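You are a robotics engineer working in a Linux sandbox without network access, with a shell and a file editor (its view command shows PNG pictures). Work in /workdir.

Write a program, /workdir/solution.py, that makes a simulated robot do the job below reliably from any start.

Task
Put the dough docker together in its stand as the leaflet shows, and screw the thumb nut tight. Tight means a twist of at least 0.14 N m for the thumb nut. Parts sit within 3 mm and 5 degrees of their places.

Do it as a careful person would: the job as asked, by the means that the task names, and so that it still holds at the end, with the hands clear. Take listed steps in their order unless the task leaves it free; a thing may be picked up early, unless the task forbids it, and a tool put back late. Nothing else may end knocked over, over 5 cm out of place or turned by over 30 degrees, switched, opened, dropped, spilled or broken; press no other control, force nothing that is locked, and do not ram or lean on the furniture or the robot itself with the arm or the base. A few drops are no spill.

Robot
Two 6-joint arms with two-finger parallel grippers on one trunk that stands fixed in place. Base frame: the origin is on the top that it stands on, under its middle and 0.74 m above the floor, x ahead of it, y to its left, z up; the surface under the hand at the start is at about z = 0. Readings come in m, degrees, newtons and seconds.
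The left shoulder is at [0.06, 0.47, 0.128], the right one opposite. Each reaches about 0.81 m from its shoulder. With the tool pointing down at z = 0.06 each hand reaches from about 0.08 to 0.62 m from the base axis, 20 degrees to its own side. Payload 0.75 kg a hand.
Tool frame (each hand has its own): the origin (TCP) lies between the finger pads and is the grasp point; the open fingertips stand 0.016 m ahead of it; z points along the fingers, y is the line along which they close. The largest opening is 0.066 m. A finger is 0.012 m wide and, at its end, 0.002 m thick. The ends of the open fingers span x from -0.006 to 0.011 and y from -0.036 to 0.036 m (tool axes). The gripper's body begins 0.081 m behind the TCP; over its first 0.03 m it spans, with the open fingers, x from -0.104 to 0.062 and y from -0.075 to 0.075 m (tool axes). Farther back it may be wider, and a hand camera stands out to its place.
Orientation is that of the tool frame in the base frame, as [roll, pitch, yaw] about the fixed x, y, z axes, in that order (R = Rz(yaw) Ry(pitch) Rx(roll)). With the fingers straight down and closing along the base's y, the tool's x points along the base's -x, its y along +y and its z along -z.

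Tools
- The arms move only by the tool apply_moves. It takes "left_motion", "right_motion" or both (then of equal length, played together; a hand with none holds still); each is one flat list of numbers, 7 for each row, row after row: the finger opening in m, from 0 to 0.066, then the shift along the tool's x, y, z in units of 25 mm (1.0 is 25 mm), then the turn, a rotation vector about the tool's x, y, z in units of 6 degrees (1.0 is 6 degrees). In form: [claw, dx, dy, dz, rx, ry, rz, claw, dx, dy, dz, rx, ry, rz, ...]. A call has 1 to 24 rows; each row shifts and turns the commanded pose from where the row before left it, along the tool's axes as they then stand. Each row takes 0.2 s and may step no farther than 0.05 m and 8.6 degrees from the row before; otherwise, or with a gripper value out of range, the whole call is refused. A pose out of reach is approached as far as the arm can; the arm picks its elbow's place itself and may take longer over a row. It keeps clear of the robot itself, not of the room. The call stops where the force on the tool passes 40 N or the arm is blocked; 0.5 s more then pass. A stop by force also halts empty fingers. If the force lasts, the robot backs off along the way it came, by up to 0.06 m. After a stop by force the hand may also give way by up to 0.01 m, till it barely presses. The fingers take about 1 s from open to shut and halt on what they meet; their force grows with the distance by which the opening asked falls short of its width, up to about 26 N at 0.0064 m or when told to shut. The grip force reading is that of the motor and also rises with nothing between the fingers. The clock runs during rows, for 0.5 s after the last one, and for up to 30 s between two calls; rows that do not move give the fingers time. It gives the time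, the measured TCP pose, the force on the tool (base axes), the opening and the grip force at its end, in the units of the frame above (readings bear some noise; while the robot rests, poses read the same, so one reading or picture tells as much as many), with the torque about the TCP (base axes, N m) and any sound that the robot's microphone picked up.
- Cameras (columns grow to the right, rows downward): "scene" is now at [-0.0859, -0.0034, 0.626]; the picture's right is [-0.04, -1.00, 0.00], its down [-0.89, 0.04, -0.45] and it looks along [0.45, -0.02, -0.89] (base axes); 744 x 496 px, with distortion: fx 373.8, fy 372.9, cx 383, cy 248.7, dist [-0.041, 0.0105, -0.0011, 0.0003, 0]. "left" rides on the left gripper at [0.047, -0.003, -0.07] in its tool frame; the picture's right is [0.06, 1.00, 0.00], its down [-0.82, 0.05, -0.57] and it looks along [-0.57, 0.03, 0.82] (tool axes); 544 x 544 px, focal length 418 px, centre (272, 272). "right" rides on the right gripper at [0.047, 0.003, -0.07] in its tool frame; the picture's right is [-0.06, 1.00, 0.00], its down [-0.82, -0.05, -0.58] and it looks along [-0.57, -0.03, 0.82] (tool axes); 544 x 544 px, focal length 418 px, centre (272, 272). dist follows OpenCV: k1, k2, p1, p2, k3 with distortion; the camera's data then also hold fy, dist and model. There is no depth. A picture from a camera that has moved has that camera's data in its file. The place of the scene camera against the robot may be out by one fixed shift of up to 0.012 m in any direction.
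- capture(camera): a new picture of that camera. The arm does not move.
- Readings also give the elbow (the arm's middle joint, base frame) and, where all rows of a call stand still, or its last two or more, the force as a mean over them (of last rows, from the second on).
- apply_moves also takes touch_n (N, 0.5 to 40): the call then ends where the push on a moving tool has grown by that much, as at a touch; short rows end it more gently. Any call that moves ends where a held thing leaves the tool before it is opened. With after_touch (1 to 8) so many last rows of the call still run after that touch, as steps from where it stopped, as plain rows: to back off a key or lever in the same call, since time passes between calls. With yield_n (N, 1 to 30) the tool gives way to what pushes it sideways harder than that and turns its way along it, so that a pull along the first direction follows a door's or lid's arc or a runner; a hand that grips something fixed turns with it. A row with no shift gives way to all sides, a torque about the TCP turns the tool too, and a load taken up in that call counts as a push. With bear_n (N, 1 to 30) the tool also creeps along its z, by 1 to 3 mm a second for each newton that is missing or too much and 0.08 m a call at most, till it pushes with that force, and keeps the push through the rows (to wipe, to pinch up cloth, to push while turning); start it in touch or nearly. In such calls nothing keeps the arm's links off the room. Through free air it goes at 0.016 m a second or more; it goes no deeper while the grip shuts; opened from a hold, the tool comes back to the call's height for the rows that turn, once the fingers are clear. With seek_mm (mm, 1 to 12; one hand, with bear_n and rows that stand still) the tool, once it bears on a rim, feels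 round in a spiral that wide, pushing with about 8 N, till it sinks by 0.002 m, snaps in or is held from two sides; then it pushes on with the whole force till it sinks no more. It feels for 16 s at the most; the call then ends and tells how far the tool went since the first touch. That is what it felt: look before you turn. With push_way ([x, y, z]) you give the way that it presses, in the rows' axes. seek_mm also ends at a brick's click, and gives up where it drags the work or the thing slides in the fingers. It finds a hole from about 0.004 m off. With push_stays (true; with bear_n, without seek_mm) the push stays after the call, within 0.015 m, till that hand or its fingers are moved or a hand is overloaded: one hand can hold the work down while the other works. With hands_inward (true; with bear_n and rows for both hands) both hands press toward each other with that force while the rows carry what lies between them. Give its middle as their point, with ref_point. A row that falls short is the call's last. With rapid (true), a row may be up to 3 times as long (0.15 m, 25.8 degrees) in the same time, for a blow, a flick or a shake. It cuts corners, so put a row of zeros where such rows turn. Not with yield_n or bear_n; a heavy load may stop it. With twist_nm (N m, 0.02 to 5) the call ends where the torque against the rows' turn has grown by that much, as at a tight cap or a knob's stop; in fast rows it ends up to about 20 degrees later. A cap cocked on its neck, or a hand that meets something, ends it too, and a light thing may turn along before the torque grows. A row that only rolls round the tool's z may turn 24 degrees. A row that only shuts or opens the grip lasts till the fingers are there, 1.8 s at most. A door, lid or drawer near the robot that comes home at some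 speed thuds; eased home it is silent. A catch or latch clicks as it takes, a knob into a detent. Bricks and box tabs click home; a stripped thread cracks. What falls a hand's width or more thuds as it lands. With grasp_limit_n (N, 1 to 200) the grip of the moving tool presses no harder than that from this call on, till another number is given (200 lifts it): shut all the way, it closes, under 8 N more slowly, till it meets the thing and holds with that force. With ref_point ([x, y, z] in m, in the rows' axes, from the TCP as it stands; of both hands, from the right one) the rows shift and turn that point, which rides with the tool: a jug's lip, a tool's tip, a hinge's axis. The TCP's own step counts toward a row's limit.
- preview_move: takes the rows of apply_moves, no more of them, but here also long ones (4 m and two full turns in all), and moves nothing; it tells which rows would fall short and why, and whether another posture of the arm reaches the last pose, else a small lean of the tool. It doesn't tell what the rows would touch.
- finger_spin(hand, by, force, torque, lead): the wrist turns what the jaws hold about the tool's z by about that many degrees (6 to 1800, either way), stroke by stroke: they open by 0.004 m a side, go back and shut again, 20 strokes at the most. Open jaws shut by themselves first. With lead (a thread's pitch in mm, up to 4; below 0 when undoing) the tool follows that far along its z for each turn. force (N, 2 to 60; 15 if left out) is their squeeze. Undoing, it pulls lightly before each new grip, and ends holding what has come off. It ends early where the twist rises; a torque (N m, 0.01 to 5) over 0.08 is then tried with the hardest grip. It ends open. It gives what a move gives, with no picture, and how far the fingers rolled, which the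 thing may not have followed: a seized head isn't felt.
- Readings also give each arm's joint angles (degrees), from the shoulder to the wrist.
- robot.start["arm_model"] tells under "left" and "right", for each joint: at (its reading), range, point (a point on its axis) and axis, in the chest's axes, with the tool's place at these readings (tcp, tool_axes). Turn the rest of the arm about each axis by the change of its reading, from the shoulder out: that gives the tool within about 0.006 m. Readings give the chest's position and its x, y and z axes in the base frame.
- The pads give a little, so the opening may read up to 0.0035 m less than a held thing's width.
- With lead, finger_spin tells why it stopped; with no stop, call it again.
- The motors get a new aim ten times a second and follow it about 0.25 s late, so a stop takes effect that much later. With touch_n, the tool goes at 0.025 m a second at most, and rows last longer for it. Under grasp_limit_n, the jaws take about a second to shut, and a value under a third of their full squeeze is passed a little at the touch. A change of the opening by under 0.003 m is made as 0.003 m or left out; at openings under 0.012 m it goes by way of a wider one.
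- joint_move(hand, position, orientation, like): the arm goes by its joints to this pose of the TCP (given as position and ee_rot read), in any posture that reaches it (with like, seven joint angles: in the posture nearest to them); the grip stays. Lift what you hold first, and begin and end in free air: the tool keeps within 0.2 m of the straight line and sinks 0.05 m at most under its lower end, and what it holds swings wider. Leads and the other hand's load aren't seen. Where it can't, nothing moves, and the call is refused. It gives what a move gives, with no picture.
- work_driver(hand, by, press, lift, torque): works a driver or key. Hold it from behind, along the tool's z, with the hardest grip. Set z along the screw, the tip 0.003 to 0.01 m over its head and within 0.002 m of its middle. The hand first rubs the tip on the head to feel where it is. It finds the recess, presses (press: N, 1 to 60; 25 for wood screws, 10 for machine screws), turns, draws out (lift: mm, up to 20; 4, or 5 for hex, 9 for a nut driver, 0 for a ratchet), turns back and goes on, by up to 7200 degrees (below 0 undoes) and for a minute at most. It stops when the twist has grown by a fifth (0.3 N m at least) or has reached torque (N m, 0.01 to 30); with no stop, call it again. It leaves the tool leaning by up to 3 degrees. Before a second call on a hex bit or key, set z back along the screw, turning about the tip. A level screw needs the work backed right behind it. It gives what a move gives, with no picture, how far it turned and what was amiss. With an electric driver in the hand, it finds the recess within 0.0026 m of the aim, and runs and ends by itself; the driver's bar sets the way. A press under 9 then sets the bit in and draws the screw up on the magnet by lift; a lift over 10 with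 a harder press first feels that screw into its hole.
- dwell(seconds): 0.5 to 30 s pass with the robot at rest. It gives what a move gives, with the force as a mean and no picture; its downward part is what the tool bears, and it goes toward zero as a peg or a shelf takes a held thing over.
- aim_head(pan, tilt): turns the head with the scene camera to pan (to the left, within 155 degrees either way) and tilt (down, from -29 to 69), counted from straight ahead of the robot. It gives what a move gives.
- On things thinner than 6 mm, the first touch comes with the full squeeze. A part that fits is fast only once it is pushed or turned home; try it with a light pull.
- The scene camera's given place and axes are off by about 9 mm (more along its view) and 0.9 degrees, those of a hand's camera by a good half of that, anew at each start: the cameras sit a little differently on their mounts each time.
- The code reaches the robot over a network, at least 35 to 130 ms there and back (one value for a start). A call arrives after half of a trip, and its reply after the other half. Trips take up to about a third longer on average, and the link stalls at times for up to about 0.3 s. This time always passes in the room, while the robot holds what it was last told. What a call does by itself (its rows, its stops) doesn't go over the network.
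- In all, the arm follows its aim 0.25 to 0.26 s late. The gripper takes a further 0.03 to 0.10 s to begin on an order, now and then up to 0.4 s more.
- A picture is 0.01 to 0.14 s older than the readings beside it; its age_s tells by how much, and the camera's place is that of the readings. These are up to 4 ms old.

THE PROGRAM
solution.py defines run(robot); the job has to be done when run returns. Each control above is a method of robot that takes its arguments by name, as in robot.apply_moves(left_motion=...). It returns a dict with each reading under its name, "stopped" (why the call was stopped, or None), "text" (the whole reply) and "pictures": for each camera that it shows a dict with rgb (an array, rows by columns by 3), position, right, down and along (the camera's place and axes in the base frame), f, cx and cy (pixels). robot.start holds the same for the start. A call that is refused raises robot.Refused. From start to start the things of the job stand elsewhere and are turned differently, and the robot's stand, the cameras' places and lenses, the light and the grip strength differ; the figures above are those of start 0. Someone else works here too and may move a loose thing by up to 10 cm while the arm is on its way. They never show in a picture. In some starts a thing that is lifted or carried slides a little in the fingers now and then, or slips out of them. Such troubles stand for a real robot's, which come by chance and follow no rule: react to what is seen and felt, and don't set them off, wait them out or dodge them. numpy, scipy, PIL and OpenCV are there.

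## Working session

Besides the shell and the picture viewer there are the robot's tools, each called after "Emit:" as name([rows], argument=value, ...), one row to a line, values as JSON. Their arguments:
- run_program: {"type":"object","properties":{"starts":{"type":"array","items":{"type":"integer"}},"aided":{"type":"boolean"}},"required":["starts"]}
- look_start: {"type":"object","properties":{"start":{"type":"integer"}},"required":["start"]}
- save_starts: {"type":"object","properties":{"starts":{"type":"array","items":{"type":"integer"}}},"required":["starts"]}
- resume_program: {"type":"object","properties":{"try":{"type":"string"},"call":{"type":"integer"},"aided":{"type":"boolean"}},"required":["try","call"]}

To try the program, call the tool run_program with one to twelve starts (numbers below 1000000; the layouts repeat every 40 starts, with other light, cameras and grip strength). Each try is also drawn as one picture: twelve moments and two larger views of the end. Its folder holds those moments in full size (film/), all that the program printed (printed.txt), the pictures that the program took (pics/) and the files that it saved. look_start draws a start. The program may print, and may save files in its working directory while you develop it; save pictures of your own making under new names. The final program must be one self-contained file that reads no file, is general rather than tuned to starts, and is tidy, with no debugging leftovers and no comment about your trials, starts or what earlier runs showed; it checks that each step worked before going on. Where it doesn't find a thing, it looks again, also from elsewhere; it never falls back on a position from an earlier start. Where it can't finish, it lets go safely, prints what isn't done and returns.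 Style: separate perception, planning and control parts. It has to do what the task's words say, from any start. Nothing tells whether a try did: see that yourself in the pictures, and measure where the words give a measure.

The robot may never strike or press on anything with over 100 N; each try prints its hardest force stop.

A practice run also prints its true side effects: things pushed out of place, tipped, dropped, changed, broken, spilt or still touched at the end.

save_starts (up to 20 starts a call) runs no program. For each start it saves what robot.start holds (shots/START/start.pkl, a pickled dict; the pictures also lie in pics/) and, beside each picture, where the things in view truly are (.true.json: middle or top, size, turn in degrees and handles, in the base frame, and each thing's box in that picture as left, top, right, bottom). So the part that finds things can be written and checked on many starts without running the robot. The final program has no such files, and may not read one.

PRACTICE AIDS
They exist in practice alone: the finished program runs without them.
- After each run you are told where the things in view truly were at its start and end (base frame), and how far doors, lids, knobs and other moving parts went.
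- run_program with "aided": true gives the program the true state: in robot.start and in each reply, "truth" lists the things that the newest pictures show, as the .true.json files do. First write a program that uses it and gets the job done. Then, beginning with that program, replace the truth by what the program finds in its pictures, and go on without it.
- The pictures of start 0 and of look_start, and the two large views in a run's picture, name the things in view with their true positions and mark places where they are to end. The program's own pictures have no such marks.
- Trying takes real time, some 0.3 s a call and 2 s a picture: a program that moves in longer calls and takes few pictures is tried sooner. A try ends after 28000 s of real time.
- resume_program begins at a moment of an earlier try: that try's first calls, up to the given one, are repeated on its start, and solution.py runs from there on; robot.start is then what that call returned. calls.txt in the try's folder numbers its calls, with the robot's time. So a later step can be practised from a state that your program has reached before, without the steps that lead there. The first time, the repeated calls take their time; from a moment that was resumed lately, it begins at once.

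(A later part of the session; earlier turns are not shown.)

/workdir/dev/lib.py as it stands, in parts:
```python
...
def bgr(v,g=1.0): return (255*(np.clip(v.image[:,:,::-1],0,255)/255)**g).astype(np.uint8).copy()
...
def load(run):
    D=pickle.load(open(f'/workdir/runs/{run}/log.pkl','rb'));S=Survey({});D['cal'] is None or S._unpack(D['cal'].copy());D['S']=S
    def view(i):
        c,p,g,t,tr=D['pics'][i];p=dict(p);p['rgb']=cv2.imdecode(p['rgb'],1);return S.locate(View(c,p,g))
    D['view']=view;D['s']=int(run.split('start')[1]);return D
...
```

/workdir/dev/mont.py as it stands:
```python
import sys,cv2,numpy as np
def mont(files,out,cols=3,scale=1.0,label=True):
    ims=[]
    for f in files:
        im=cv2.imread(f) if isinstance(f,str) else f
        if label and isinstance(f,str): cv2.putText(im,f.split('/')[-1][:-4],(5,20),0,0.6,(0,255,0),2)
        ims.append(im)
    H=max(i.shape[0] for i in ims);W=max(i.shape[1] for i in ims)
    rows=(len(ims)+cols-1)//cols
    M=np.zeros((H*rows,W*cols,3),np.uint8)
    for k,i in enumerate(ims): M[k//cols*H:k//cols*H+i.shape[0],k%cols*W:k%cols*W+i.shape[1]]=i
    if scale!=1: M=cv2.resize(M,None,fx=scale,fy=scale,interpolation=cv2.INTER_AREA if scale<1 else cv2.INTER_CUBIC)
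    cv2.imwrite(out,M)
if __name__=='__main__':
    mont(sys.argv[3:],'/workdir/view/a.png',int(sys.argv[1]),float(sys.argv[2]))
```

Emit:
run_program(starts=[415,405,406,412,414,416,417,420,421,422,423,427], aided=true)

```text
start 415: the program ran to its end; ended at 1046 s after 875 calls; force stops 0; side effects: none; picture: runs/028_start415/film.png
truly, at the start (base frame, m): end bush middle [0.043, -0.297, 0.013], turned -99.0 degrees; pin wheel middle [0.029, 0.193, 0.014], turned -90.0 degrees; spacer ring middle [0.181, -0.243, 0.013], turned -171.0 degrees; pin wheel middle [0.08, 0.276, 0.014], turned 162.0 degrees; spacer ring middle [-0.034, -0.311, 0.01], turned 94.0 degrees; pin wheel middle [0.117, 0.193, 0.014], turned -90.0 degrees; spacer ring middle [-0.007, -0.254, 0.013], turned 130.0 degrees; pin wheel middle [-0.024, 0.277, 0.012], turned -122.0 degrees; spacer ring middle [0.004, -0.173, 0.013], turned -157.0 degrees; pin wheel middle [0.231, 0.174, 0.014], turned 166.0 degrees; end bush middle [0.185, -0.317, 0.012], turned 8.0 degrees; thumb nut middle [0.234, -0.279, 0.017], turned -71.0 degrees; dough docker leaflet middle [0.384, 0.055, 0.133], turned -91.0 degrees; docker handle middle [0.167, -0.024, 0.084], turned -90.0 degrees; docker stand middle [0.167, -0.01, 0.045], turned -90.0 degrees; yellow parts board middle [0.107, -0.24, 0.004], turned -90.0 degrees
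truly, at the end (base frame, m): end bush middle [0.167, 0.059, 0.139], turned -176.0 degrees; pin wheel middle [0.167, 0.06, 0.106], turned 27.0 degrees; pin wheel middle [0.167, 0.06, 0.084], turned -120.0 degrees; pin wheel middle [0.167, 0.06, 0.063], turned 5.0 degrees; pin wheel middle [0.167, 0.06, 0.128], turned -2.0 degrees; pin wheel middle [0.167, 0.06, 0.041], turned 176.0 degrees; end bush middle [0.167, 0.06, 0.03], turned -148.0 degrees; thumb nut middle [0.167, 0.059, 0.154], turned 120.0 degrees; dough docker leaflet middle [0.384, 0.055, 0.133], turned -91.0 degrees; blue wheel board middle [0.115, 0.239, 0.004], turned -89.0 degrees; yellow parts board middle [0.108, -0.243, 0.004], turned -89.0 degrees; napkin middle [0.312, -0.521, 0.016], its own corners [[0.353, -0.553, 0.001], [0.301, -0.612, 0.016], [0.208, -0.491, 0.001], [0.41, -0.395, 0.001]], 34% lying open; docker handle middle [0.167, -0.025, 0.084], turned -90.0 degrees; docker stand middle [0.167, -0.01, 0.045], turned -90.0 degrees
Setback: the spacer ring does not sit well in the fingers.
Setback: the fingers missed the pin wheel.
The docker is put together; the nut was tightened with 0.19 N m.

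start 405: the program ran to its end; ended at 969 s after 716 calls; force stops 0; side effects: none; picture: runs/028_start405/film.png
truly, at the start (base frame, m): end bush middle [0.199, -0.317, 0.013], turned 115.0 degrees; pin wheel middle [0.101, 0.099, 0.014], turned 78.0 degrees; spacer ring middle [0.273, -0.205, 0.01], turned 96.0 degrees; pin wheel middle [0.122, 0.237, 0.014], turned -90.0 degrees; spacer ring middle [0.07, -0.215, 0.013], turned -97.0 degrees; pin wheel middle [0.187, 0.143, 0.014], turned -94.0 degrees; spacer ring middle [0.126, -0.261, 0.013], turned -36.0 degrees; pin wheel middle [0.212, 0.237, 0.014], turned -90.0 degrees; spacer ring middle [0.11, -0.214, 0.013], turned -112.0 degrees; pin wheel middle [0.255, 0.143, 0.014], turned -90.0 degrees; end bush middle [0.048, -0.278, 0.013], turned 47.0 degrees; thumb nut middle [0.301, -0.291, 0.013], turned 118.0 degrees; docker handle middle [0.217, -0.074, 0.084], turned -90.0 degrees; dough docker leaflet middle [0.441, -0.035, 0.133], turned -93.0 degrees; docker stand middle [0.217, -0.06, 0.045], turned -90.0 degrees; yellow parts board middle [0.157, -0.285, 0.004], turned -90.0 degrees
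truly, at the end (base frame, m): end bush middle [0.217, 0.01, 0.03], turned -80.0 degrees; pin wheel middle [0.216, 0.01, 0.128], turned 153.0 degrees; pin wheel middle [0.216, 0.01, 0.106], turned 26.0 degrees; pin wheel middle [0.216, 0.01, 0.084], turned 18.0 degrees; pin wheel middle [0.217, 0.01, 0.063], turned 48.0 degrees; pin wheel middle [0.217, 0.01, 0.041], turned -44.0 degrees; end bush middle [0.216, 0.01, 0.139], turned -63.0 degrees; thumb nut middle [0.217, 0.01, 0.154], turned -163.0 degrees; yellow parts board middle [0.156, -0.285, 0.004], turned -90.0 degrees; docker handle middle [0.217, -0.075, 0.084], turned -90.0 degrees; blue wheel board middle [0.167, 0.19, 0.004], turned -90.0 degrees; dough docker leaflet middle [0.441, -0.035, 0.133], turned -93.0 degrees; docker stand middle [0.217, -0.06, 0.045], turned -90.0 degrees; napkin middle [0.362, -0.571, 0.016], its own corners [[0.403, -0.603, 0.001], [0.351, -0.662, 0.016], [0.258, -0.541, 0.001], [0.46, -0.445, 0.001]], 34% lying open
The docker is put together; the nut was tightened with 0.21 N m.

start 406: the program ran to its end; ended at 1026 s after 797 calls; force stops 0; side effects: none; picture: runs/028_start406/film.png
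truly, at the start (base frame, m): end bush middle [0.189, -0.321, 0.013], turned 88.0 degrees; pin wheel middle [0.03, 0.191, 0.014], turned -88.0 degrees; spacer ring middle [0.118, -0.175, 0.01], turned -113.0 degrees; pin wheel middle [0.006, 0.272, 0.014], turned -136.0 degrees; spacer ring middle [0.112, -0.237, 0.013], turned -75.0 degrees; pin wheel middle [0.142, 0.138, 0.011], turned 89.0 degrees; spacer ring middle [0.073, -0.246, 0.013], turned 57.0 degrees; pin wheel middle [0.159, 0.289, 0.014], turned -88.0 degrees; spacer ring middle [0.242, -0.281, 0.013], turned 0.0 degrees; pin wheel middle [0.223, 0.193, 0.014], turned -121.0 degrees; end bush middle [0.196, -0.208, 0.013], turned 14.0 degrees; thumb nut middle [0.01, -0.281, 0.017], turned 151.0 degrees; dough docker leaflet middle [0.391, 0.077, 0.133], turned -88.0 degrees; docker handle middle [0.167, -0.024, 0.084], turned -90.0 degrees; docker stand middle [0.167, -0.01, 0.045], turned -90.0 degrees; blue wheel board middle [0.116, 0.241, 0.004], turned -88.0 degrees
truly, at the end (base frame, m): end bush middle [0.167, 0.06, 0.139], turned -94.0 degrees; pin wheel middle [0.167, 0.06, 0.106], turned 59.0 degrees; pin wheel middle [0.167, 0.06, 0.128], turned -29.0 degrees; pin wheel middle [0.167, 0.06, 0.084], turned 119.0 degrees; pin wheel middle [0.167, 0.059, 0.063], turned 90.0 degrees; pin wheel middle [0.167, 0.06, 0.041], turned 122.0 degrees; end bush middle [0.167, 0.06, 0.03], turned 72.0 degrees; thumb nut middle [0.167, 0.06, 0.154], turned 74.0 degrees; dough docker leaflet middle [0.391, 0.077, 0.133], turned -88.0 degrees; blue wheel board middle [0.116, 0.241, 0.004], turned -88.0 degrees; yellow parts board middle [0.113, -0.256, 0.004], turned -93.0 degrees; napkin middle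 [0.312, -0.521, 0.016], its own corners [[0.353, -0.553, 0.001], [0.301, -0.612, 0.016], [0.208, -0.491, 0.001], [0.41, -0.395, 0.001]], 34% lying open; docker handle middle [0.167, -0.025, 0.084], turned -90.0 degrees; docker stand middle [0.167, -0.01, 0.045], turned -90.0 degrees
The docker is put together; the nut was tightened with 0.21 N m.

start 412: the program ran to its end; ended at 1941 s after 1024 calls; force stops 0; side effects: none; picture: runs/028_start412/film.png
truly, at the start (base frame, m): end bush middle [0.271, -0.367, 0.012], turned 43.0 degrees; pin wheel middle [0.079, 0.143, 0.014], turned -90.0 degrees; spacer ring middle [0.133, -0.332, 0.013], turned -119.0 degrees; pin wheel middle [0.026, 0.234, 0.012], turned 102.0 degrees; spacer ring middle [0.272, -0.21, 0.011], turned -108.0 degrees; pin wheel middle [0.179, 0.157, 0.014], turned 147.0 degrees; spacer ring middle [0.049, -0.308, 0.013], turned -106.0 degrees; pin wheel middle [0.176, 0.241, 0.014], turned -14.0 degrees; spacer ring middle [0.18, -0.295, 0.013], turned -177.0 degrees; pin wheel middle [0.284, 0.146, 0.014], turned 79.0 degrees; end bush middle [0.132, -0.229, 0.013], turned -89.0 degrees; thumb nut middle [0.209, -0.372, 0.014], turned -79.0 degrees; yellow parts board middle [0.157, -0.29, 0.004], turned -90.0 degrees; docker handle middle [0.217, -0.074, 0.084], turned -90.0 degrees; napkin middle [0.362, -0.571, 0.016], its own corners [[0.403, -0.603, 0.001], [0.351, -0.662, 0.016], [0.258, -0.541, 0.001], [0.46, -0.445, 0.001]], 34% lying open; docker stand middle [0.217, -0.06, 0.045], turned -90.0 degrees
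truly, at the end (base frame, m): pin wheel middle [0.217, 0.009, 0.106], turned -31.0 degrees; spacer ring middle [0.216, 0.01, 0.095], turned 81.0 degrees; pin wheel middle [0.217, 0.01, 0.128], turned -81.0 degrees; pin wheel middle [0.216, 0.01, 0.063], turned -90.0 degrees; spacer ring middle [0.217, 0.01, 0.117], turned 105.0 degrees; pin wheel middle [0.216, 0.01, 0.084], turned -90.0 degrees; pin wheel middle [0.216, 0.01, 0.041], turned -31.0 degrees; end bush middle [0.217, 0.01, 0.139], turned 164.0 degrees; thumb nut middle [0.144, -0.011, 0.009], turned 123.0 degrees; yellow parts board middle [0.157, -0.29, 0.004], turned -90.0 degrees; docker handle middle [0.217, -0.075, 0.084], turned -90.0 degrees; blue wheel board middle [0.167, 0.19, 0.004], turned -90.0 degrees; docker stand middle [0.217, -0.06, 0.045], turned -90.0 degrees; dough docker leaflet middle [0.434, 0.02, 0.133], turned -89.0 degrees; napkin middle [0.362, -0.571, 0.016], its own corners [[0.403, -0.603, 0.001], [0.351, -0.662, 0.016], [0.258, -0.541, 0.001], [0.46, -0.445, 0.001]], 34% lying open
Setback: there is no pin wheel where one seemed to lie.
Setback: the pin wheel does not sit well in the fingers.
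While withdrawing: the left arm was stopped: stopped in row 1 (left hand): the held thing left the tool; the commanded pose is now the measured one.
Setback: neither hand can take the thumb nut.
Setback: neither hand can take the thumb nut.
Setback: neither hand can take the thumb nut.
Setback: neither hand can take the thumb nut.
Setback: neither hand can take the thumb nut.
Setback: neither hand can take the thumb nut.
Setback: neither hand can take the thumb nut.
Setback: neither hand can take the thumb nut.
Setback: neither hand can take the thumb nut.
Setback: neither hand can take the thumb nut.
Setback: neither hand can take the thumb nut.
Not finished: the thumb nut could not be put on. Still to be fitted: thumb nut.

start 414: the program ran to its end; ended at 817 s after 686 calls; force stops 0; side effects: docker wheel4 on the floor; picture: runs/028_start414/film.png
truly, at the start (base frame, m): end bush middle [0.202, -0.234, 0.013], turned 34.0 degrees; pin wheel middle [0.037, 0.21, 0.014], turned -83.0 degrees; spacer ring middle [0.236, -0.289, 0.013], turned 172.0 degrees; pin wheel middle [0.073, 0.3, 0.014], turned -132.0 degrees; spacer ring middle [0.253, -0.209, 0.013], turned -159.0 degrees; pin wheel middle [0.152, 0.15, 0.014], turned -103.0 degrees; spacer ring middle [0.303, -0.316, 0.01], turned 128.0 degrees; pin wheel middle [0.212, 0.287, 0.014], turned -90.0 degrees; spacer ring middle [0.242, -0.167, 0.01], turned 174.0 degrees; pin wheel middle [0.282, 0.141, 0.013], turned -104.0 degrees; end bush middle [0.096, -0.212, 0.013], turned -4.0 degrees; thumb nut middle [0.162, -0.284, 0.017], turned 151.0 degrees; docker handle middle [0.217, -0.024, 0.084], turned -90.0 degrees; dough docker leaflet middle [0.444, 0.069, 0.133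], turned -92.0 degrees; docker stand middle [0.217, -0.01, 0.045], turned -90.0 degrees; yellow parts board middle [0.166, -0.243, 0.004], turned -94.0 degrees
truly, at the end (base frame, m): end bush middle [0.217, 0.06, 0.031], turned -144.0 degrees; pin wheel middle [0.21, 0.181, 0.014], turned -74.0 degrees; spacer ring middle [0.236, -0.289, 0.013], turned 172.0 degrees; pin wheel middle [0.185, 0.031, 0.022], turned 94.0 degrees; spacer ring middle [0.253, -0.209, 0.013], turned -159.0 degrees; pin wheel middle [0.149, 0.137, 0.011], turned -108.0 degrees; spacer ring middle [0.303, -0.316, 0.01], turned 128.0 degrees; pin wheel middle [-0.247, 0.126, -0.734], turned 88.0 degrees; spacer ring middle [0.242, -0.167, 0.01], turned 174.0 degrees; pin wheel middle [0.263, 0.239, 0.014], turned -134.0 degrees; end bush middle [0.095, -0.212, 0.013], turned -4.0 degrees; thumb nut middle [0.162, -0.284, 0.017], turned 151.0 degrees; blue wheel board middle [0.168, 0.242, 0.004], turned -90.0 degrees; yellow parts board middle [0.166, -0.243, 0.004], turned -94.0 degrees; dough docker leaflet middle [0.444, 0.069, 0.133], turned -92.0 degrees; docker handle middle [0.217, -0.024, 0.084], turned -90.0 degrees
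Setback: the left arm was stopped: stopped in row 1 (left hand): the held thing left the tool; the commanded pose is now the measured one.
Setback: the pin wheel does not sit well in the fingers.
Setback: the left arm was stopped: stopped in row 2 (left hand): the held thing left the tool; the commanded pose is now the measured one.
Setback: the left arm was stopped: stopped in row 1 (left hand): the held thing left the tool; the commanded pose is now the measured one.
Setback: the left arm was stopped: stopped in row 1 (left hand): the held thing left the tool; the commanded pose is now the measured one.
Setback: the pin wheel does not sit well in the fingers.
Setback: the left arm was stopped: stopped in row 1 (left hand): the held thing left the tool; the commanded pose is now the measured one.
Setback: the pin wheel does not sit well in the fingers.
Setback: neither hand can take the pin wheel.
Setback: the pin wheel does not sit well in the fingers.
Setback: the pin wheel does not sit well in the fingers.
Not finished: the pin wheel could not be put on. Still to be fitted: pin wheel, spacer ring, pin wheel, spacer ring, pin wheel, spacer ring, pin wheel, spacer ring, pin wheel, end bush, thumb nut.

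start 416: the program ran to its end; ended at 1034 s after 818 calls; force stops 0; side effects: none; picture: runs/028_start416/film.png
truly, at the start (base frame, m): end bush middle [0.078, -0.164, 0.011], turned 144.0 degrees; pin wheel middle [-0.005, 0.198, 0.014], turned -21.0 degrees; spacer ring middle [0.222, -0.237, 0.013], turned -121.0 degrees; pin wheel middle [0.048, 0.293, 0.014], turned -68.0 degrees; spacer ring middle [0.1, -0.214, 0.013], turned 167.0 degrees; pin wheel middle [0.106, 0.205, 0.014], turned 103.0 degrees; spacer ring middle [0.205, -0.291, 0.013], turned -64.0 degrees; pin wheel middle [0.171, 0.301, 0.014], turned -81.0 degrees; spacer ring middle [0.068, -0.324, 0.01], turned -101.0 degrees; pin wheel middle [0.205, 0.193, 0.014], turned -90.0 degrees; end bush middle [-0.03, -0.297, 0.013], turned -151.0 degrees; thumb nut middle [0.152, -0.17, 0.014], turned -38.0 degrees; dough docker leaflet middle [0.39, 0.117, 0.133], turned -86.0 degrees; docker handle middle [0.167, -0.024, 0.084], turned -90.0 degrees; docker stand middle [0.167, -0.01, 0.045], turned -90.0 degrees; blue wheel board middle [0.117, 0.24, 0.004], turned -90.0 degrees
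truly, at the end (base frame, m): end bush middle [0.168, 0.06, 0.03], turned 124.0 degrees; pin wheel middle [0.168, 0.06, 0.128], turned 61.0 degrees; pin wheel middle [0.168, 0.06, 0.106], turned 29.0 degrees; pin wheel middle [0.168, 0.06, 0.084], turned -151.0 degrees; pin wheel middle [0.168, 0.06, 0.063], turned 124.0 degrees; pin wheel middle [0.167, 0.06, 0.041], turned -150.0 degrees; end bush middle [0.168, 0.06, 0.139], turned 82.0 degrees; thumb nut middle [0.167, 0.06, 0.154], turned -20.0 degrees; dough docker leaflet middle [0.39, 0.117, 0.133], turned -86.0 degrees; blue wheel board middle [0.117, 0.24, 0.004], turned -90.0 degrees; napkin middle [0.312, -0.521, 0.016], its own corners [[0.353, -0.553, 0.001], [0.301, -0.612, 0.016], [0.208, -0.491, 0.001], [0.41, -0.395, 0.001]], 34% lying open; yellow parts board middle [0.089, -0.246, 0.004], turned -97.0 degrees; docker handle middle [0.167, -0.024, 0.084], turned -90.0 degrees; docker stand middle [0.167, -0.01, 0.045], turned -90.0 degrees
The docker is put together; the nut was tightened with 0.21 N m.

start 417: the program ran to its end; ended at 1121 s after 832 calls; force stops 0; side effects: none; picture: runs/028_start417/film.png
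truly, at the start (base frame, m): end bush middle [0.122, -0.316, 0.01], turned 154.0 degrees; pin wheel middle [0.02, 0.164, 0.014], turned 2.0 degrees; spacer ring middle [0.17, -0.203, 0.013], turned 1.0 degrees; pin wheel middle [0.085, 0.28, 0.014], turned 86.0 degrees; spacer ring middle [0.228, -0.309, 0.013], turned 16.0 degrees; pin wheel middle [0.111, 0.149, 0.014], turned -94.0 degrees; spacer ring middle [0.233, -0.204, 0.013], turned 106.0 degrees; pin wheel middle [0.159, 0.28, 0.014], turned -87.0 degrees; spacer ring middle [0.046, -0.279, 0.013], turned 40.0 degrees; pin wheel middle [0.206, 0.188, 0.014], turned -87.0 degrees; end bush middle [0.027, -0.208, 0.013], turned 62.0 degrees; thumb nut middle [0.121, -0.24, 0.017], turned -6.0 degrees; dough docker leaflet middle [0.39, 0.049, 0.133], turned -83.0 degrees; docker handle middle [0.167, -0.024, 0.084], turned -90.0 degrees; docker stand middle [0.167, -0.01, 0.045], turned -90.0 degrees; blue wheel board middle [0.116, 0.231, 0.004], turned -87.0 degrees
truly, at the end (base frame, m): end bush middle [0.165, 0.075, 0.041], turned 12.0 degrees; pin wheel middle [0.188, 0.069, 0.136], turned 113.0 degrees; pin wheel middle [0.183, 0.071, 0.115], turned 175.0 degrees; pin wheel middle [0.177, 0.072, 0.093], turned -36.0 degrees; pin wheel middle [0.172, 0.073, 0.072], turned 55.0 degrees; pin wheel middle [0.167, 0.074, 0.051], turned -156.0 degrees; end bush middle [0.19, 0.069, 0.146], turned 11.0 degrees; thumb nut middle [0.193, 0.068, 0.161], turned -91.0 degrees; dough docker leaflet middle [0.39, 0.049, 0.133], turned -83.0 degrees; blue wheel board middle [0.115, 0.232, 0.004], turned -88.0 degrees; napkin middle [0.312, -0.521, 0.016], its own corners [[0.353, -0.553, 0.001], [0.301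, -0.612, 0.016], [0.208, -0.491, 0.001], [0.41, -0.395, 0.001]], 34% lying open; yellow parts board middle [0.107, -0.233, 0.004], turned -97.0 degrees; docker handle middle [0.171, -0.012, 0.089], turned -94.0 degrees; docker stand middle [0.167, -0.01, 0.045], turned -90.0 degrees
Setback: there is no spacer ring where one seemed to lie.
Setback: the nut is not where it was on the axle.
Setback: the nut is not where it was on the axle.
Setback: the nut is not where it was on the axle.
Setback: the nut is not where it was on the axle.
Not finished: the nut could not be screwed tight. Still to be fitted: thumb nut.

start 420: the program ran to its end; ended at 1009 s after 777 calls; force stops 0; side effects: none; picture: runs/028_start420/film.png
truly, at the start (base frame, m): end bush middle [0.059, -0.272, 0.013], turned 157.0 degrees; pin wheel middle [0.09, 0.132, 0.014], turned -74.0 degrees; spacer ring middle [0.286, -0.316, 0.013], turned 0.0 degrees; pin wheel middle [0.122, 0.237, 0.014], turned -90.0 degrees; spacer ring middle [0.203, -0.209, 0.01], turned 106.0 degrees; pin wheel middle [0.167, 0.143, 0.014], turned -90.0 degrees; spacer ring middle [0.288, -0.245, 0.013], turned -154.0 degrees; pin wheel middle [0.212, 0.237, 0.014], turned -90.0 degrees; spacer ring middle [0.019, -0.321, 0.013], turned -33.0 degrees; pin wheel middle [0.255, 0.143, 0.014], turned -90.0 degrees; end bush middle [0.189, -0.333, 0.013], turned -34.0 degrees; thumb nut middle [0.24, -0.275, 0.017], turned 152.0 degrees; docker handle middle [0.217, -0.075, 0.084], turned -90.0 degrees; dough docker leaflet middle [0.435, -0.103, 0.133], turned -85.0 degrees; docker stand middle [0.217, -0.06, 0.045], turned -90.0 degrees; blue wheel board middle [0.167, 0.19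, 0.004], turned -90.0 degrees
truly, at the end (base frame, m): end bush middle [0.217, 0.01, 0.139], turned 48.0 degrees; pin wheel middle [0.217, 0.01, 0.128], turned -1.0 degrees; pin wheel middle [0.217, 0.01, 0.106], turned 30.0 degrees; pin wheel middle [0.217, 0.009, 0.084], turned 29.0 degrees; pin wheel middle [0.217, 0.01, 0.063], turned -150.0 degrees; pin wheel middle [0.217, 0.01, 0.041], turned 122.0 degrees; end bush middle [0.217, 0.01, 0.03], turned 120.0 degrees; thumb nut middle [0.217, 0.01, 0.154], turned -63.0 degrees; yellow parts board middle [0.155, -0.285, 0.004], turned -98.0 degrees; dough docker leaflet middle [0.435, -0.103, 0.133], turned -85.0 degrees; docker handle middle [0.217, -0.075, 0.084], turned -90.0 degrees; blue wheel board middle [0.167, 0.19, 0.004], turned -90.0 degrees; docker stand middle [0.217, -0.06, 0.045], turned -90.0 degrees; napkin middle [0.362, -0.571, 0.016], its own corners [[0.402, -0.603, 0.001], [0.35, -0.662, 0.016], [0.258, -0.541, 0.001], [0.46, -0.445, 0.001]], 34% lying open
The docker is put together; the nut was tightened with 0.21 N m.

start 421: the program ran to its end; ended at 1063 s after 829 calls; force stops 0; side effects: none; picture: runs/028_start421/film.png
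truly, at the start (base frame, m): end bush middle [0.147, -0.278, 0.013], turned 148.0 degrees; pin wheel middle [0.029, 0.198, 0.014], turned -87.0 degrees; spacer ring middle [0.041, -0.189, 0.013], turned -26.0 degrees; pin wheel middle [-0.007, 0.263, 0.014], turned 7.0 degrees; spacer ring middle [0.07, -0.328, 0.01], turned 5.0 degrees; pin wheel middle [0.117, 0.202, 0.014], turned -87.0 degrees; spacer ring middle [0.175, -0.173, 0.013], turned 60.0 degrees; pin wheel middle [0.134, 0.298, 0.014], turned -147.0 degrees; spacer ring middle [0.204, -0.246, 0.013], turned 130.0 degrees; pin wheel middle [0.196, 0.194, 0.014], turned 109.0 degrees; end bush middle [0.06, -0.245, 0.013], turned -148.0 degrees; thumb nut middle [0.234, -0.31, 0.017], turned 174.0 degrees; dough docker leaflet middle [0.395, 0.081, 0.133], turned -85.0 degrees; docker handle middle [0.167, -0.024, 0.084], turned -90.0 degrees; docker stand middle [0.167, -0.01, 0.045], turned -90.0 degrees; yellow parts board middle [0.107, -0.24, 0.004], turned -90.0 degrees
truly, at the end (base frame, m): end bush middle [0.167, 0.059, 0.03], turned 25.0 degrees; pin wheel middle [0.167, 0.059, 0.106], turned 87.0 degrees; pin wheel middle [0.167, 0.06, 0.128], turned 117.0 degrees; pin wheel middle [0.167, 0.059, 0.084], turned 0.0 degrees; pin wheel middle [0.168, 0.06, 0.063], turned 1.0 degrees; pin wheel middle [0.167, 0.06, 0.041], turned 28.0 degrees; end bush middle [0.167, 0.06, 0.139], turned 139.0 degrees; thumb nut middle [0.167, 0.06, 0.154], turned 2.0 degrees; dough docker leaflet middle [0.395, 0.081, 0.133], turned -85.0 degrees; blue wheel board middle [0.115, 0.249, 0.004], turned -87.0 degrees; napkin middle [0.312, -0.521, 0.016], its own corners [[0.353, -0.553, 0.001], [0.301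, -0.612, 0.016], [0.208, -0.491, 0.001], [0.41, -0.395, 0.001]], 34% lying open; yellow parts board middle [0.107, -0.24, 0.004], turned -90.0 degrees; docker handle middle [0.167, -0.025, 0.084], turned -90.0 degrees; docker stand middle [0.167, -0.01, 0.045], turned -90.0 degrees
The docker is put together; the nut was tightened with 0.21 N m.

start 422: the program ran to its end; ended at 1070 s after 804 calls; force stops 0; side effects: none; picture: runs/028_start422/film.png
truly, at the start (base frame, m): end bush middle [0.017, -0.279, 0.011], turned 69.0 degrees; pin wheel middle [0.137, 0.104, 0.014], turned 124.0 degrees; spacer ring middle [0.202, -0.217, 0.013], turned 175.0 degrees; pin wheel middle [0.023, 0.229, 0.011], turned -119.0 degrees; spacer ring middle [0.237, -0.361, 0.013], turned -18.0 degrees; pin wheel middle [0.207, 0.238, 0.014], turned -152.0 degrees; spacer ring middle [0.226, -0.252, 0.013], turned -3.0 degrees; pin wheel middle [0.11, 0.214, 0.014], turned -9.0 degrees; spacer ring middle [0.131, -0.232, 0.013], turned 179.0 degrees; pin wheel middle [0.229, 0.154, 0.014], turned 104.0 degrees; end bush middle [0.284, -0.211, 0.011], turned 146.0 degrees; thumb nut middle [0.29, -0.374, 0.013], turned 72.0 degrees; yellow parts board middle [0.157, -0.29, 0.004], turned -90.0 degrees; napkin middle [0.362, -0.571, 0.016], its own corners [[0.403, -0.603, 0.001], [0.351, -0.662, 0.016], [0.258, -0.541, 0.001], [0.46, -0.445, 0.001]], 34% lying open; dough docker leaflet middle [0.445, -0.059, 0.133], turned -96.0 degrees; docker handle middle [0.217, -0.074, 0.084], turned -90.0 degrees
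truly, at the end (base frame, m): end bush middle [0.217, 0.009, 0.139], turned -68.0 degrees; pin wheel middle [0.217, 0.009, 0.084], turned -175.0 degrees; pin wheel middle [0.217, 0.009, 0.128], turned 37.0 degrees; pin wheel middle [0.217, 0.009, 0.063], turned -83.0 degrees; pin wheel middle [0.217, 0.009, 0.106], turned 67.0 degrees; pin wheel middle [0.218, 0.009, 0.041], turned -121.0 degrees; end bush middle [0.217, 0.01, 0.03], turned 147.0 degrees; thumb nut middle [0.218, 0.01, 0.154], turned -99.0 degrees; yellow parts board middle [0.156, -0.287, 0.004], turned -91.0 degrees; docker handle middle [0.217, -0.075, 0.084], turned -90.0 degrees; blue wheel board middle [0.167, 0.19, 0.004], turned -90.0 degrees; dough docker leaflet middle [0.445, -0.059, 0.133], turned -96.0 degrees; docker stand middle [0.217, -0.06, 0.045], turned -90.0 degrees; napkin middle [0.362, -0.571, 0.016], its own corners [[0.403, -0.603, 0.001], [0.351, -0.662, 0.016], [0.258, -0.541, 0.001], [0.46, -0.445, 0.001]], 34% lying open
Setback: the pin wheel does not sit well in the fingers.
The docker is put together; the nut was tightened with 0.20 N m.

start 423: the program ran to its end; ended at 0 s after 0 calls; force stops 0; side effects: none; picture: runs/028_start423/film.png
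truly, at the start (base frame, m): end bush middle [0.052, -0.305, 0.013], turned 146.0 degrees; pin wheel middle [0.0, 0.272, 0.014], turned 18.0 degrees; spacer ring middle [0.098, -0.189, 0.013], turned -36.0 degrees; pin wheel middle [0.076, 0.29, 0.014], turned -91.0 degrees; spacer ring middle [0.231, -0.297, 0.013], turned 38.0 degrees; pin wheel middle [0.096, 0.166, 0.014], turned -72.0 degrees; spacer ring middle [0.088, -0.233, 0.013], turned 74.0 degrees; pin wheel middle [0.166, 0.289, 0.014], turned -91.0 degrees; spacer ring middle [0.156, -0.195, 0.013], turned 13.0 degrees; pin wheel middle [0.177, 0.172, 0.014], turned 18.0 degrees; end bush middle [0.182, -0.242, 0.013], turned 148.0 degrees; thumb nut middle [0.023, -0.157, 0.013], turned -10.0 degrees; dough docker leaflet middle [0.375, 0.036, 0.133], turned -92.0 degrees; docker handle middle [0.167, -0.025, 0.084], turned -90.0 degrees; docker stand middle [0.167, -0.01, 0.045], turned -90.0 degrees; yellow parts board middle [0.107, -0.24, 0.004], turned -90.0 degrees
truly, at the end (base frame, m): end bush middle [0.052, -0.305, 0.013], turned 146.0 degrees; pin wheel middle [0.0, 0.272, 0.014], turned 18.0 degrees; spacer ring middle [0.098, -0.189, 0.013], turned -36.0 degrees; pin wheel middle [0.076, 0.29, 0.014], turned -91.0 degrees; spacer ring middle [0.231, -0.297, 0.013], turned 38.0 degrees; pin wheel middle [0.096, 0.166, 0.014], turned -72.0 degrees; spacer ring middle [0.088, -0.233, 0.013], turned 74.0 degrees; pin wheel middle [0.166, 0.289, 0.014], turned -91.0 degrees; spacer ring middle [0.156, -0.195, 0.013], turned 13.0 degrees; pin wheel middle [0.177, 0.172, 0.014], turned 18.0 degrees; end bush middle [0.182, -0.242, 0.013], turned 148.0 degrees; thumb nut middle [0.023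, -0.157, 0.013], turned -10.0 degrees; dough docker leaflet middle [0.375, 0.036, 0.133], turned -92.0 degrees; docker handle middle [0.167, -0.025, 0.084], turned -90.0 degrees; docker stand middle [0.167, -0.01, 0.045], turned -90.0 degrees; yellow parts board middle [0.107, -0.24, 0.004], turned -90.0 degrees
CRASH

start 427: the program ran to its end; ended at 1284 s after 981 calls; force stops 0; side effects: none; picture: runs/028_start427/film.png
truly, at the start (base frame, m): end bush middle [0.032, -0.246, 0.012], turned -148.0 degrees; pin wheel middle [0.027, 0.218, 0.012], turned 70.0 degrees; spacer ring middle [0.198, -0.221, 0.013], turned 84.0 degrees; pin wheel middle [0.131, 0.214, 0.014], turned 149.0 degrees; spacer ring middle [0.267, -0.213, 0.01], turned 0.0 degrees; pin wheel middle [0.157, 0.088, 0.012], turned -6.0 degrees; spacer ring middle [0.112, -0.228, 0.013], turned -24.0 degrees; pin wheel middle [0.212, 0.237, 0.014], turned -90.0 degrees; spacer ring middle [0.173, -0.299, 0.013], turned -71.0 degrees; pin wheel middle [0.245, 0.15, 0.014], turned 54.0 degrees; end bush middle [0.147, -0.372, 0.009], turned 125.0 degrees; thumb nut middle [0.265, -0.348, 0.017], turned -126.0 degrees; dough docker leaflet middle [0.419, 0.024, 0.133], turned -90.0 degrees; docker handle middle [0.217, -0.074, 0.084], turned -90.0 degrees; docker stand middle [0.217, -0.06, 0.045], turned -90.0 degrees; yellow parts board middle [0.167, -0.288, 0.004], turned -93.0 degrees
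truly, at the end (base frame, m): end bush middle [0.217, 0.01, 0.139], turned 8.0 degrees; pin wheel middle [0.217, 0.01, 0.128], turned -114.0 degrees; pin wheel middle [0.217, 0.01, 0.106], turned -83.0 degrees; pin wheel middle [0.217, 0.01, 0.084], turned 0.0 degrees; pin wheel middle [0.217, 0.01, 0.063], turned 120.0 degrees; pin wheel middle [0.217, 0.01, 0.041], turned -50.0 degrees; end bush middle [0.217, 0.01, 0.03], turned -50.0 degrees; thumb nut middle [0.217, 0.01, 0.154], turned 122.0 degrees; yellow parts board middle [0.173, -0.286, 0.004], turned -94.0 degrees; docker handle middle [0.217, -0.075, 0.084], turned -90.0 degrees; blue wheel board middle [0.167, 0.19, 0.004], turned -90.0 degrees; docker stand middle [0.217, -0.06, 0.045], turned -90.0 degrees; dough docker leaflet middle [0.419, 0.024, 0.133], turned -90.0 degrees; napkin middle [0.362, -0.571, 0.016], its own corners [[0.403, -0.603, 0.001], [0.351, -0.662, 0.016], [0.258, -0.541, 0.001], [0.46, -0.445, 0.001]], 34% lying open
The docker is put together; the nut was tightened with 0.20 N m.
```

```bash
cd /workdir/runs; cat 028_start423/say.txt | tail -12; echo; grep -v "settle\|down \|hover" 028_start414/say.txt | cut -c1-130 | head -75
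```

```text
  File "solution.py", line 191, in bend
    return self.errors[:6] + np.r_[0, self.errors[12:16], 0] * gravity_torques(self.hand, q)
                                                               ~~~~~~~~~~~~~~~^^^^^^^^^^^^^^
  File "solution.py", line 164, in gravity_torques
    axes, points, tool = chain(hand, q)
                         ~~~~~^^^^^^^^^
  File "solution.py", line 126, in chain
    swivel = rot(EZ * -q[0])
                       ~^^^
TypeError: 'NoneType' object is not subscriptable

0 #-1 END cpu 2

91 #18 cal {'left': 0.86, 'right': 0.9} 18
91 #19 ===== 0 end bush [ 203. -233.   14.] s0.73 loose 12
105 #21 inspect right [ 203.4 -233.8   12.5] off [ 0.4 -0.8 -1.5] tilt 0 s0.86 2
109 #21   grasp True 48.0 [ 72.   9. 117. -17.  74. -32.]
110 #22   again [ 0.4 -1.4  0.1] s0.89
114 #22   gap 30.3 expect p[ 2.1  0.4 14.6] lean 24.3 roll 0.5 s0.00
118 #23   held p[ 2.8  0.  14.6] lean 25.1 roll 0.9 s0.84 gap 29.6
126 #23 at axle [ 69.  17.  79.  10.  63. 151.] [array([19.,  7., 49.]), array([20., -8., 50.])]
127 #24   held p[ 2.9  0.1 14.1] lean 25.4 roll -0.0 s0.78 gap 29.6
127 #24   tip [ 0.5 -1.4  0. ] 32.9
129 #25   held p[ 3.   0.1 14. ] lean 24.9 roll 0.3 s0.77 gap 29.6
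129 #25   tip [ 0.3 -1.4  0. ] 26.9
140 #26   held p[ 3.   0.1 14.2] lean 24.7 roll 0.7 s0.68 gap 29.6
140 #26   on [  0.4   1.1 -21.2]
152 #27 stack [0.8 0.  0.3] s0.52 sight 32
156 #28 ===== 1 pin wheel [282.5 143.5  14. ] s0.49 loose 11
166 #30 inspect left [285.6 144.3   9.4] off [ 3.1  0.8 -4.6] tilt 28 s0.79 2
171 #30   grasp True 66.0 [ 60.  22.  89.  -9.  86. 153.]
174 #31   again [-2.2  1.7 -0.3] s0.75
179 #31   gap 49.2 expect p[ 3.  -0.7 14.4] lean 9.1 roll -1.4 s0.00
180 #31 SETBACK the left arm was stopped: stopped in row 1 (left hand): the held thing left the tool; the commanded pose is now th
188 #32 ===== 1 pin wheel [212. 292.  14.] s0.70 loose 11
197 #34 inspect left [211.  288.7  14. ] off [-1.  -3.3 -0. ] tilt 0 s0.69 2
201 #34   grasp True 66.0 [  62.  -23.  149.  -16.   44. -124.]
202 #35   again [ 1.   2.3 -1.3] s0.71
208 #35   gap 49.6 expect p[ 3.7 -0.1 13.3] lean 15.1 roll -0.4 s0.00
211 #36   held p[ 8.3 -0.3 16.4] lean 16.9 roll 0.8 s0.69 gap 49.2
221 #36 at axle [ 69.  -6. 105.   4.  65. 168.] [array([ 34., -19.,  51.]), array([38.,  8., 53.])]
222 #37   held p[ 8.2 -0.3 16.7] lean 17.6 roll 0.9 s0.64 gap 49.2
222 #37   tip [ 0.9 -1.   0. ] 17.6
224 #38   held p[ 8.2 -0.3 16.7] lean 18.0 roll 0.8 s0.64 gap 49.2
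224 #38   tip [ 1.9 -1.1  0. ] 10.4
237 #39   held p[10.4 -1.1 18.6] lean 16.2 roll -0.2 s0.28 gap 49.6
239 #39 SETBACK the pin wheel does not sit well in the fingers
255 #40 stack [ 3.5 -1.7  1.9] s0.19 sight 30
259 #41 stack [ 2.6  2.1 -4.2] s0.21 sight 28
263 #42 stack [-3.8 -0.8  2.9] s0.26 sight 29
270 #43 ===== 1 pin wheel [228.5 200.5  14. ] s0.71 loose 11
280 #45 inspect left [228.5 197.9  13.9] off [ 0.  -2.6 -0.1] tilt 0 s0.71 2
283 #45   grasp True 66.0 [ 69.   0. 126. -18.  54. -85.]
284 #46   again [-0.1  1.9 -2.4] s0.71
290 #46   gap 50.0 expect p[ 3.5 -0.4 12.6] lean 15.8 roll -0.3 s0.00
294 #47   held p[ 7.8 -0.  16.3] lean 16.9 roll 1.0 s0.72 gap 49.6
297 #47 at axle [  75.   -5.  104.   -8.   66. -150.] [array([38.,  2., 53.]), array([34., 20., 52.])]
298 #48   held p[ 7.6 -0.  16.8] lean 17.1 roll 1.4 s0.68 gap 49.6
298 #48   tip [ 0.6 -2.   0. ] 12.4
300 #49   held p[ 7.6 -0.1 16.8] lean 17.4 roll 1.8 s0.71 gap 49.6
300 #49   tip [ 1.4 -1.9  0. ] 9.5
310 #49 SETBACK the left arm was stopped: stopped in row 2 (left hand): the held thing left the tool; the commanded pose is now th
315 #50 stack [-2.3 -1.9  2.9] s0.22 sight 28
319 #51 stack [-2.9  1.2  2.5] s0.23 sight 29
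322 #52 stack [ 1.  -0.3 -0.9] s0.25 sight 29
327 #53 ===== 1 pin wheel [153.5 152.5  14. ] s0.55 loose 11
339 #55 inspect left [153.9 151.1  13.9] off [ 0.4 -1.4 -0.1] tilt 0 s0.70 2
344 #55   grasp True 66.0 [ 67.  11. 110.  10.  71.  33.]
345 #56   again [ 0.9  0.2 -2.2] s0.70
352 #56   gap 49.6 expect p[ 3.7  0.8 12.7] lean 16.1 roll -0.7 s0.00
354 #56 SETBACK the left arm was stopped: stopped in row 1 (left hand): the held thing left the tool; the commanded pose is now th
360 #57 ===== 1 pin wheel [ 72.5 302.5  14. ] s0.63 loose 11
371 #59 inspect left [ 71.4 302.4  14.1] off [-1.1 -0.1  0.1] tilt 0 s0.68 2
377 #59   grasp True 66.0 [ 68. -14. 143.  15.  68.  31.]
378 #60   again [ 2.7  0.7 -0.7] s0.67
384 #60   gap 50.0 expect p[ 2.8  0.  12.3] lean 22.0 roll -0.4 s0.00
387 #61   held p[ 1.8  0.1 12.7] lean 21.5 roll -1.5 s0.70 gap 49.6
391 #61 at axle [ 59.  -4. 104.  17.  65. 126.] [array([ 28., -10.,  51.]), array([29., 10., 51.])]
392 #62   held p[ 1.5  0.1 13.1] lean 22.3 roll -1.4 s0.63 gap 49.6
392 #62   tip [ 2.5 -1.7  0. ] 11.0
401 #63   held p[ 2.   0.1 11.6] lean 26.3 roll 1.3 s0.67 gap 49.6
401 #63   on [-0.3 -0.1 -4.2]
404 #63 at axle [ 69. -10. 113.   6.  52. 168.] [array([ 23., -23.,  50.]), array([29., -6., 54.])]
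405 #64   held p[ 2.2  0.2 11. ] lean 27.8 roll 1.5 s0.68 gap 49.6
405 #64   tip [ 0.6 -2.1  0. ] 10.8
408 #65   held p[ 2.3  0.1 11. ] lean 27.8 roll 1.7 s0.67 gap 49.6
408 #65   tip [ 1.6 -1.8  0. ] 8.5
419 #65 SETBACK the left arm was stopped: stopped in row 1 (left hand): the held thing left the tool; the commanded pose is now th
```

```bash
cd /workdir/runs; grep -v "settle" 028_start417/say.txt | sed -n '/screw /,$p' | cut -c1-210 | tail -50
```

```text
844 #124 screw left lean 2.2
862 #124 friction [-0.013  0.012 -0.004  0.002 -0.006]
864 #125 nut [168.5  55.1 159. ] tilt 0.8 s0.73
879 #125   stroke [  75.1   14.6   82.3   -1.9   84.7 -129.6] gap 24.7 twist 0.00 sunk 0.0
884 #126 nut [167.7  54.8 157.2] tilt 0.8 s0.84
900 #126   stroke [  75.6   14.4   82.5   -2.    84.3 -129.6] gap 25.1 twist 0.00 sunk 1.7
905 #127 nut [168.4  54.9 156.4] tilt 0.8 s0.87
919 #127   stroke [  75.1   14.8   82.3   -1.9   84.6 -129.2] gap 24.7 twist 0.00 sunk 2.6
924 #128 nut [167.8  54.8 155.3] tilt 0.8 s0.84
941 #128   stroke [  75.1   14.8   82.3   -1.9   84.4 -129.8] gap 24.7 twist 0.00 sunk 3.6
946 #129 nut [168.2  54.9 154.4] tilt 0.8 s0.86
960 #129   stroke [  75.1   14.7   82.7   -1.7   84.2 -129.5] gap 24.7 twist 0.00 sunk 4.6
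965 #130 nut [167.7  55.6 153.5] tilt 0.7 s0.81
989 #130   stroke [  75.5   14.8   82.5   -1.9   84.4 -129.7] gap 25.1 twist 0.00 sunk 5.4
994 #131 nut [168.1  54.7 152.5] tilt 0.9 s0.85
1015 #131   stroke [  75.1   15.3   82.4   -2.    84.2 -129.6] gap 25.1 twist 0.00 sunk 6.4
1020 #132 nut [167.7  54.6 151.3] tilt 0.6 s0.88
1041 #132     wind 0.074 [ 75.5  15.   82.9  -2.3  84.  -59. ] [-0.2, 3.7, 0.5] [-0.24, -0.2, 0.06] 24.3 [([0.168, 0.059, 0.155], -86.0, 1)]
1043 #132     wind 0.184 [ 75.4  15.   82.9  -2.3  83.9 -59.8] [-0.3, 1.8, -0.3] [-0.11, -0.15, 0.19] 24.3 [([0.168, 0.059, 0.155], -87.0, 1)]
1044 #132     wind 0.204 [ 75.3  15.   82.8  -2.3  84.  -60.7] [0.1, -0.3, 0.0] [-0.02, -0.03, 0.16] 24.3 [([0.169, 0.059, 0.155], -88.0, 1)]
1044 #132   wind up [0.07 0.18 0.2 ] grip 33.0
1044 #132   stroke [ 75.3  15.   82.8  -2.3  84.  -60.7] gap 24.3 twist 0.20 sunk 7.7
1047 #133 nut [165.8  58.8 149.3] tilt 2.2 s0.42
1050 #133 SETBACK the nut is not where it was on the axle
1050 #133 screw left lean 2.2
1067 #133 friction [0.023 0.023 0.012 0.015 0.009]
1069 #134 nut [166.8  58.8 153.9] tilt 0.4 s0.36
1072 #134 SETBACK the nut is not where it was on the axle
1072 #134 screw left lean 2.2
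1090 #134 friction [ 0.026  0.023 -0.002  0.01   0.031]
1092 #135 nut [167.   58.2 153.3] tilt 0.9 s0.37
1095 #135 SETBACK the nut is not where it was on the axle
1095 #135 screw left lean 2.2
1112 #135 friction [0.017 0.023 0.041 0.01  0.02 ]
1114 #136 nut [165.6  56.7 151.9] tilt 1.2 s0.33
1117 #136 SETBACK the nut is not where it was on the axle
1117 #136 GAVE UP the nut could not be screwed tight
1121 #136 END cpu 64
```

```bash
cd /workdir/dev; head -12 ../runs/028_start423/say.txt; cat > t61.py <<'EOF'
from lib import *
D=load('028_start417')
ims=[]
for i in range(131,137):
    c,p,g,t,tr=D['pics'][i];print(i,t,g,[(x['name'],x['centre'],x['yaw'],x['tilt']) for x in tr if 'nut' in x['name'] or 'handle' in x['name']])
    ims.append(bgr(D['view'](i)))
mont(ims[1:4],'/workdir/view/a.png',3,0.8)
EOF
python3 t61.py; grep -n "" ../runs/028_start417/calls.txt | awk '$0 ~ / 10(4|5)[0-9]/' | cut -c1-200 | head -30
```

```text
0 #-1 CRASH Traceback (most recent call last):
  File "solution.py", line 2220, in run
    try: _run(robot)
         ~~~~^^^^^^^
  File "solution.py", line 2204, in run
    job.assemble()
    ~~~~~~~~~~~~^^
  File "solution.py", line 2192, in assemble
    self.set_up()
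    ~~~~~~~~~~~^^
  File "solution.py", line 1762, in set_up
    self.try_travel(arm, self.pilot(arm), PARKED)
131 994.1 0.0422 [('thumb nut', [0.167, 0.06, 0.155], 40.0, 0), ('docker handle', [0.167, -0.025, 0.084], -90.0, 0)]
132 1020.2 0.0418 [('thumb nut', [0.167, 0.06, 0.154], 122.0, 0), ('docker handle', [0.167, -0.025, 0.084], -90.0, 0)]
133 1046.7 0.0422 [('thumb nut', [0.162, 0.065, 0.156], -87.0, 3), ('docker handle', [0.165, -0.022, 0.089], -89.0, 3)]
134 1069.0 0.0422 [('thumb nut', [0.193, 0.068, 0.161], -91.0, 14), ('docker handle', [0.171, -0.012, 0.089], -94.0, 14)]
135 1091.9 0.0422 [('thumb nut', [0.193, 0.068, 0.161], -91.0, 14), ('docker handle', [0.171, -0.012, 0.089], -94.0, 14)]
136 1114.4 0.0422 [('thumb nut', [0.193, 0.068, 0.161], -91.0, 14), ('docker handle', [0.171, -0.012, 0.089], -94.0, 14)]
764:764 1040.6 s dwell
765:765 1041.4 s apply_moves
766:766 1042.6 s dwell
767:767 1043.4 s apply_moves
768:768 1044.5 s dwell
769:769 1045.6 s apply_moves
770:770 1046.7 s dwell
771:771 1046.8 s capture
772:772 1047.7 s apply_moves
773:773 1049.6 s apply_moves
774:774 1049.8 s preview_move
775:775 1053.3 s apply_moves
776:776 1053.4 s preview_move
777:777 1057.1 s apply_moves
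778:778 1057.9 s apply_moves
779:779 1059.1 s dwell
780:780 1059.9 s apply_moves
```

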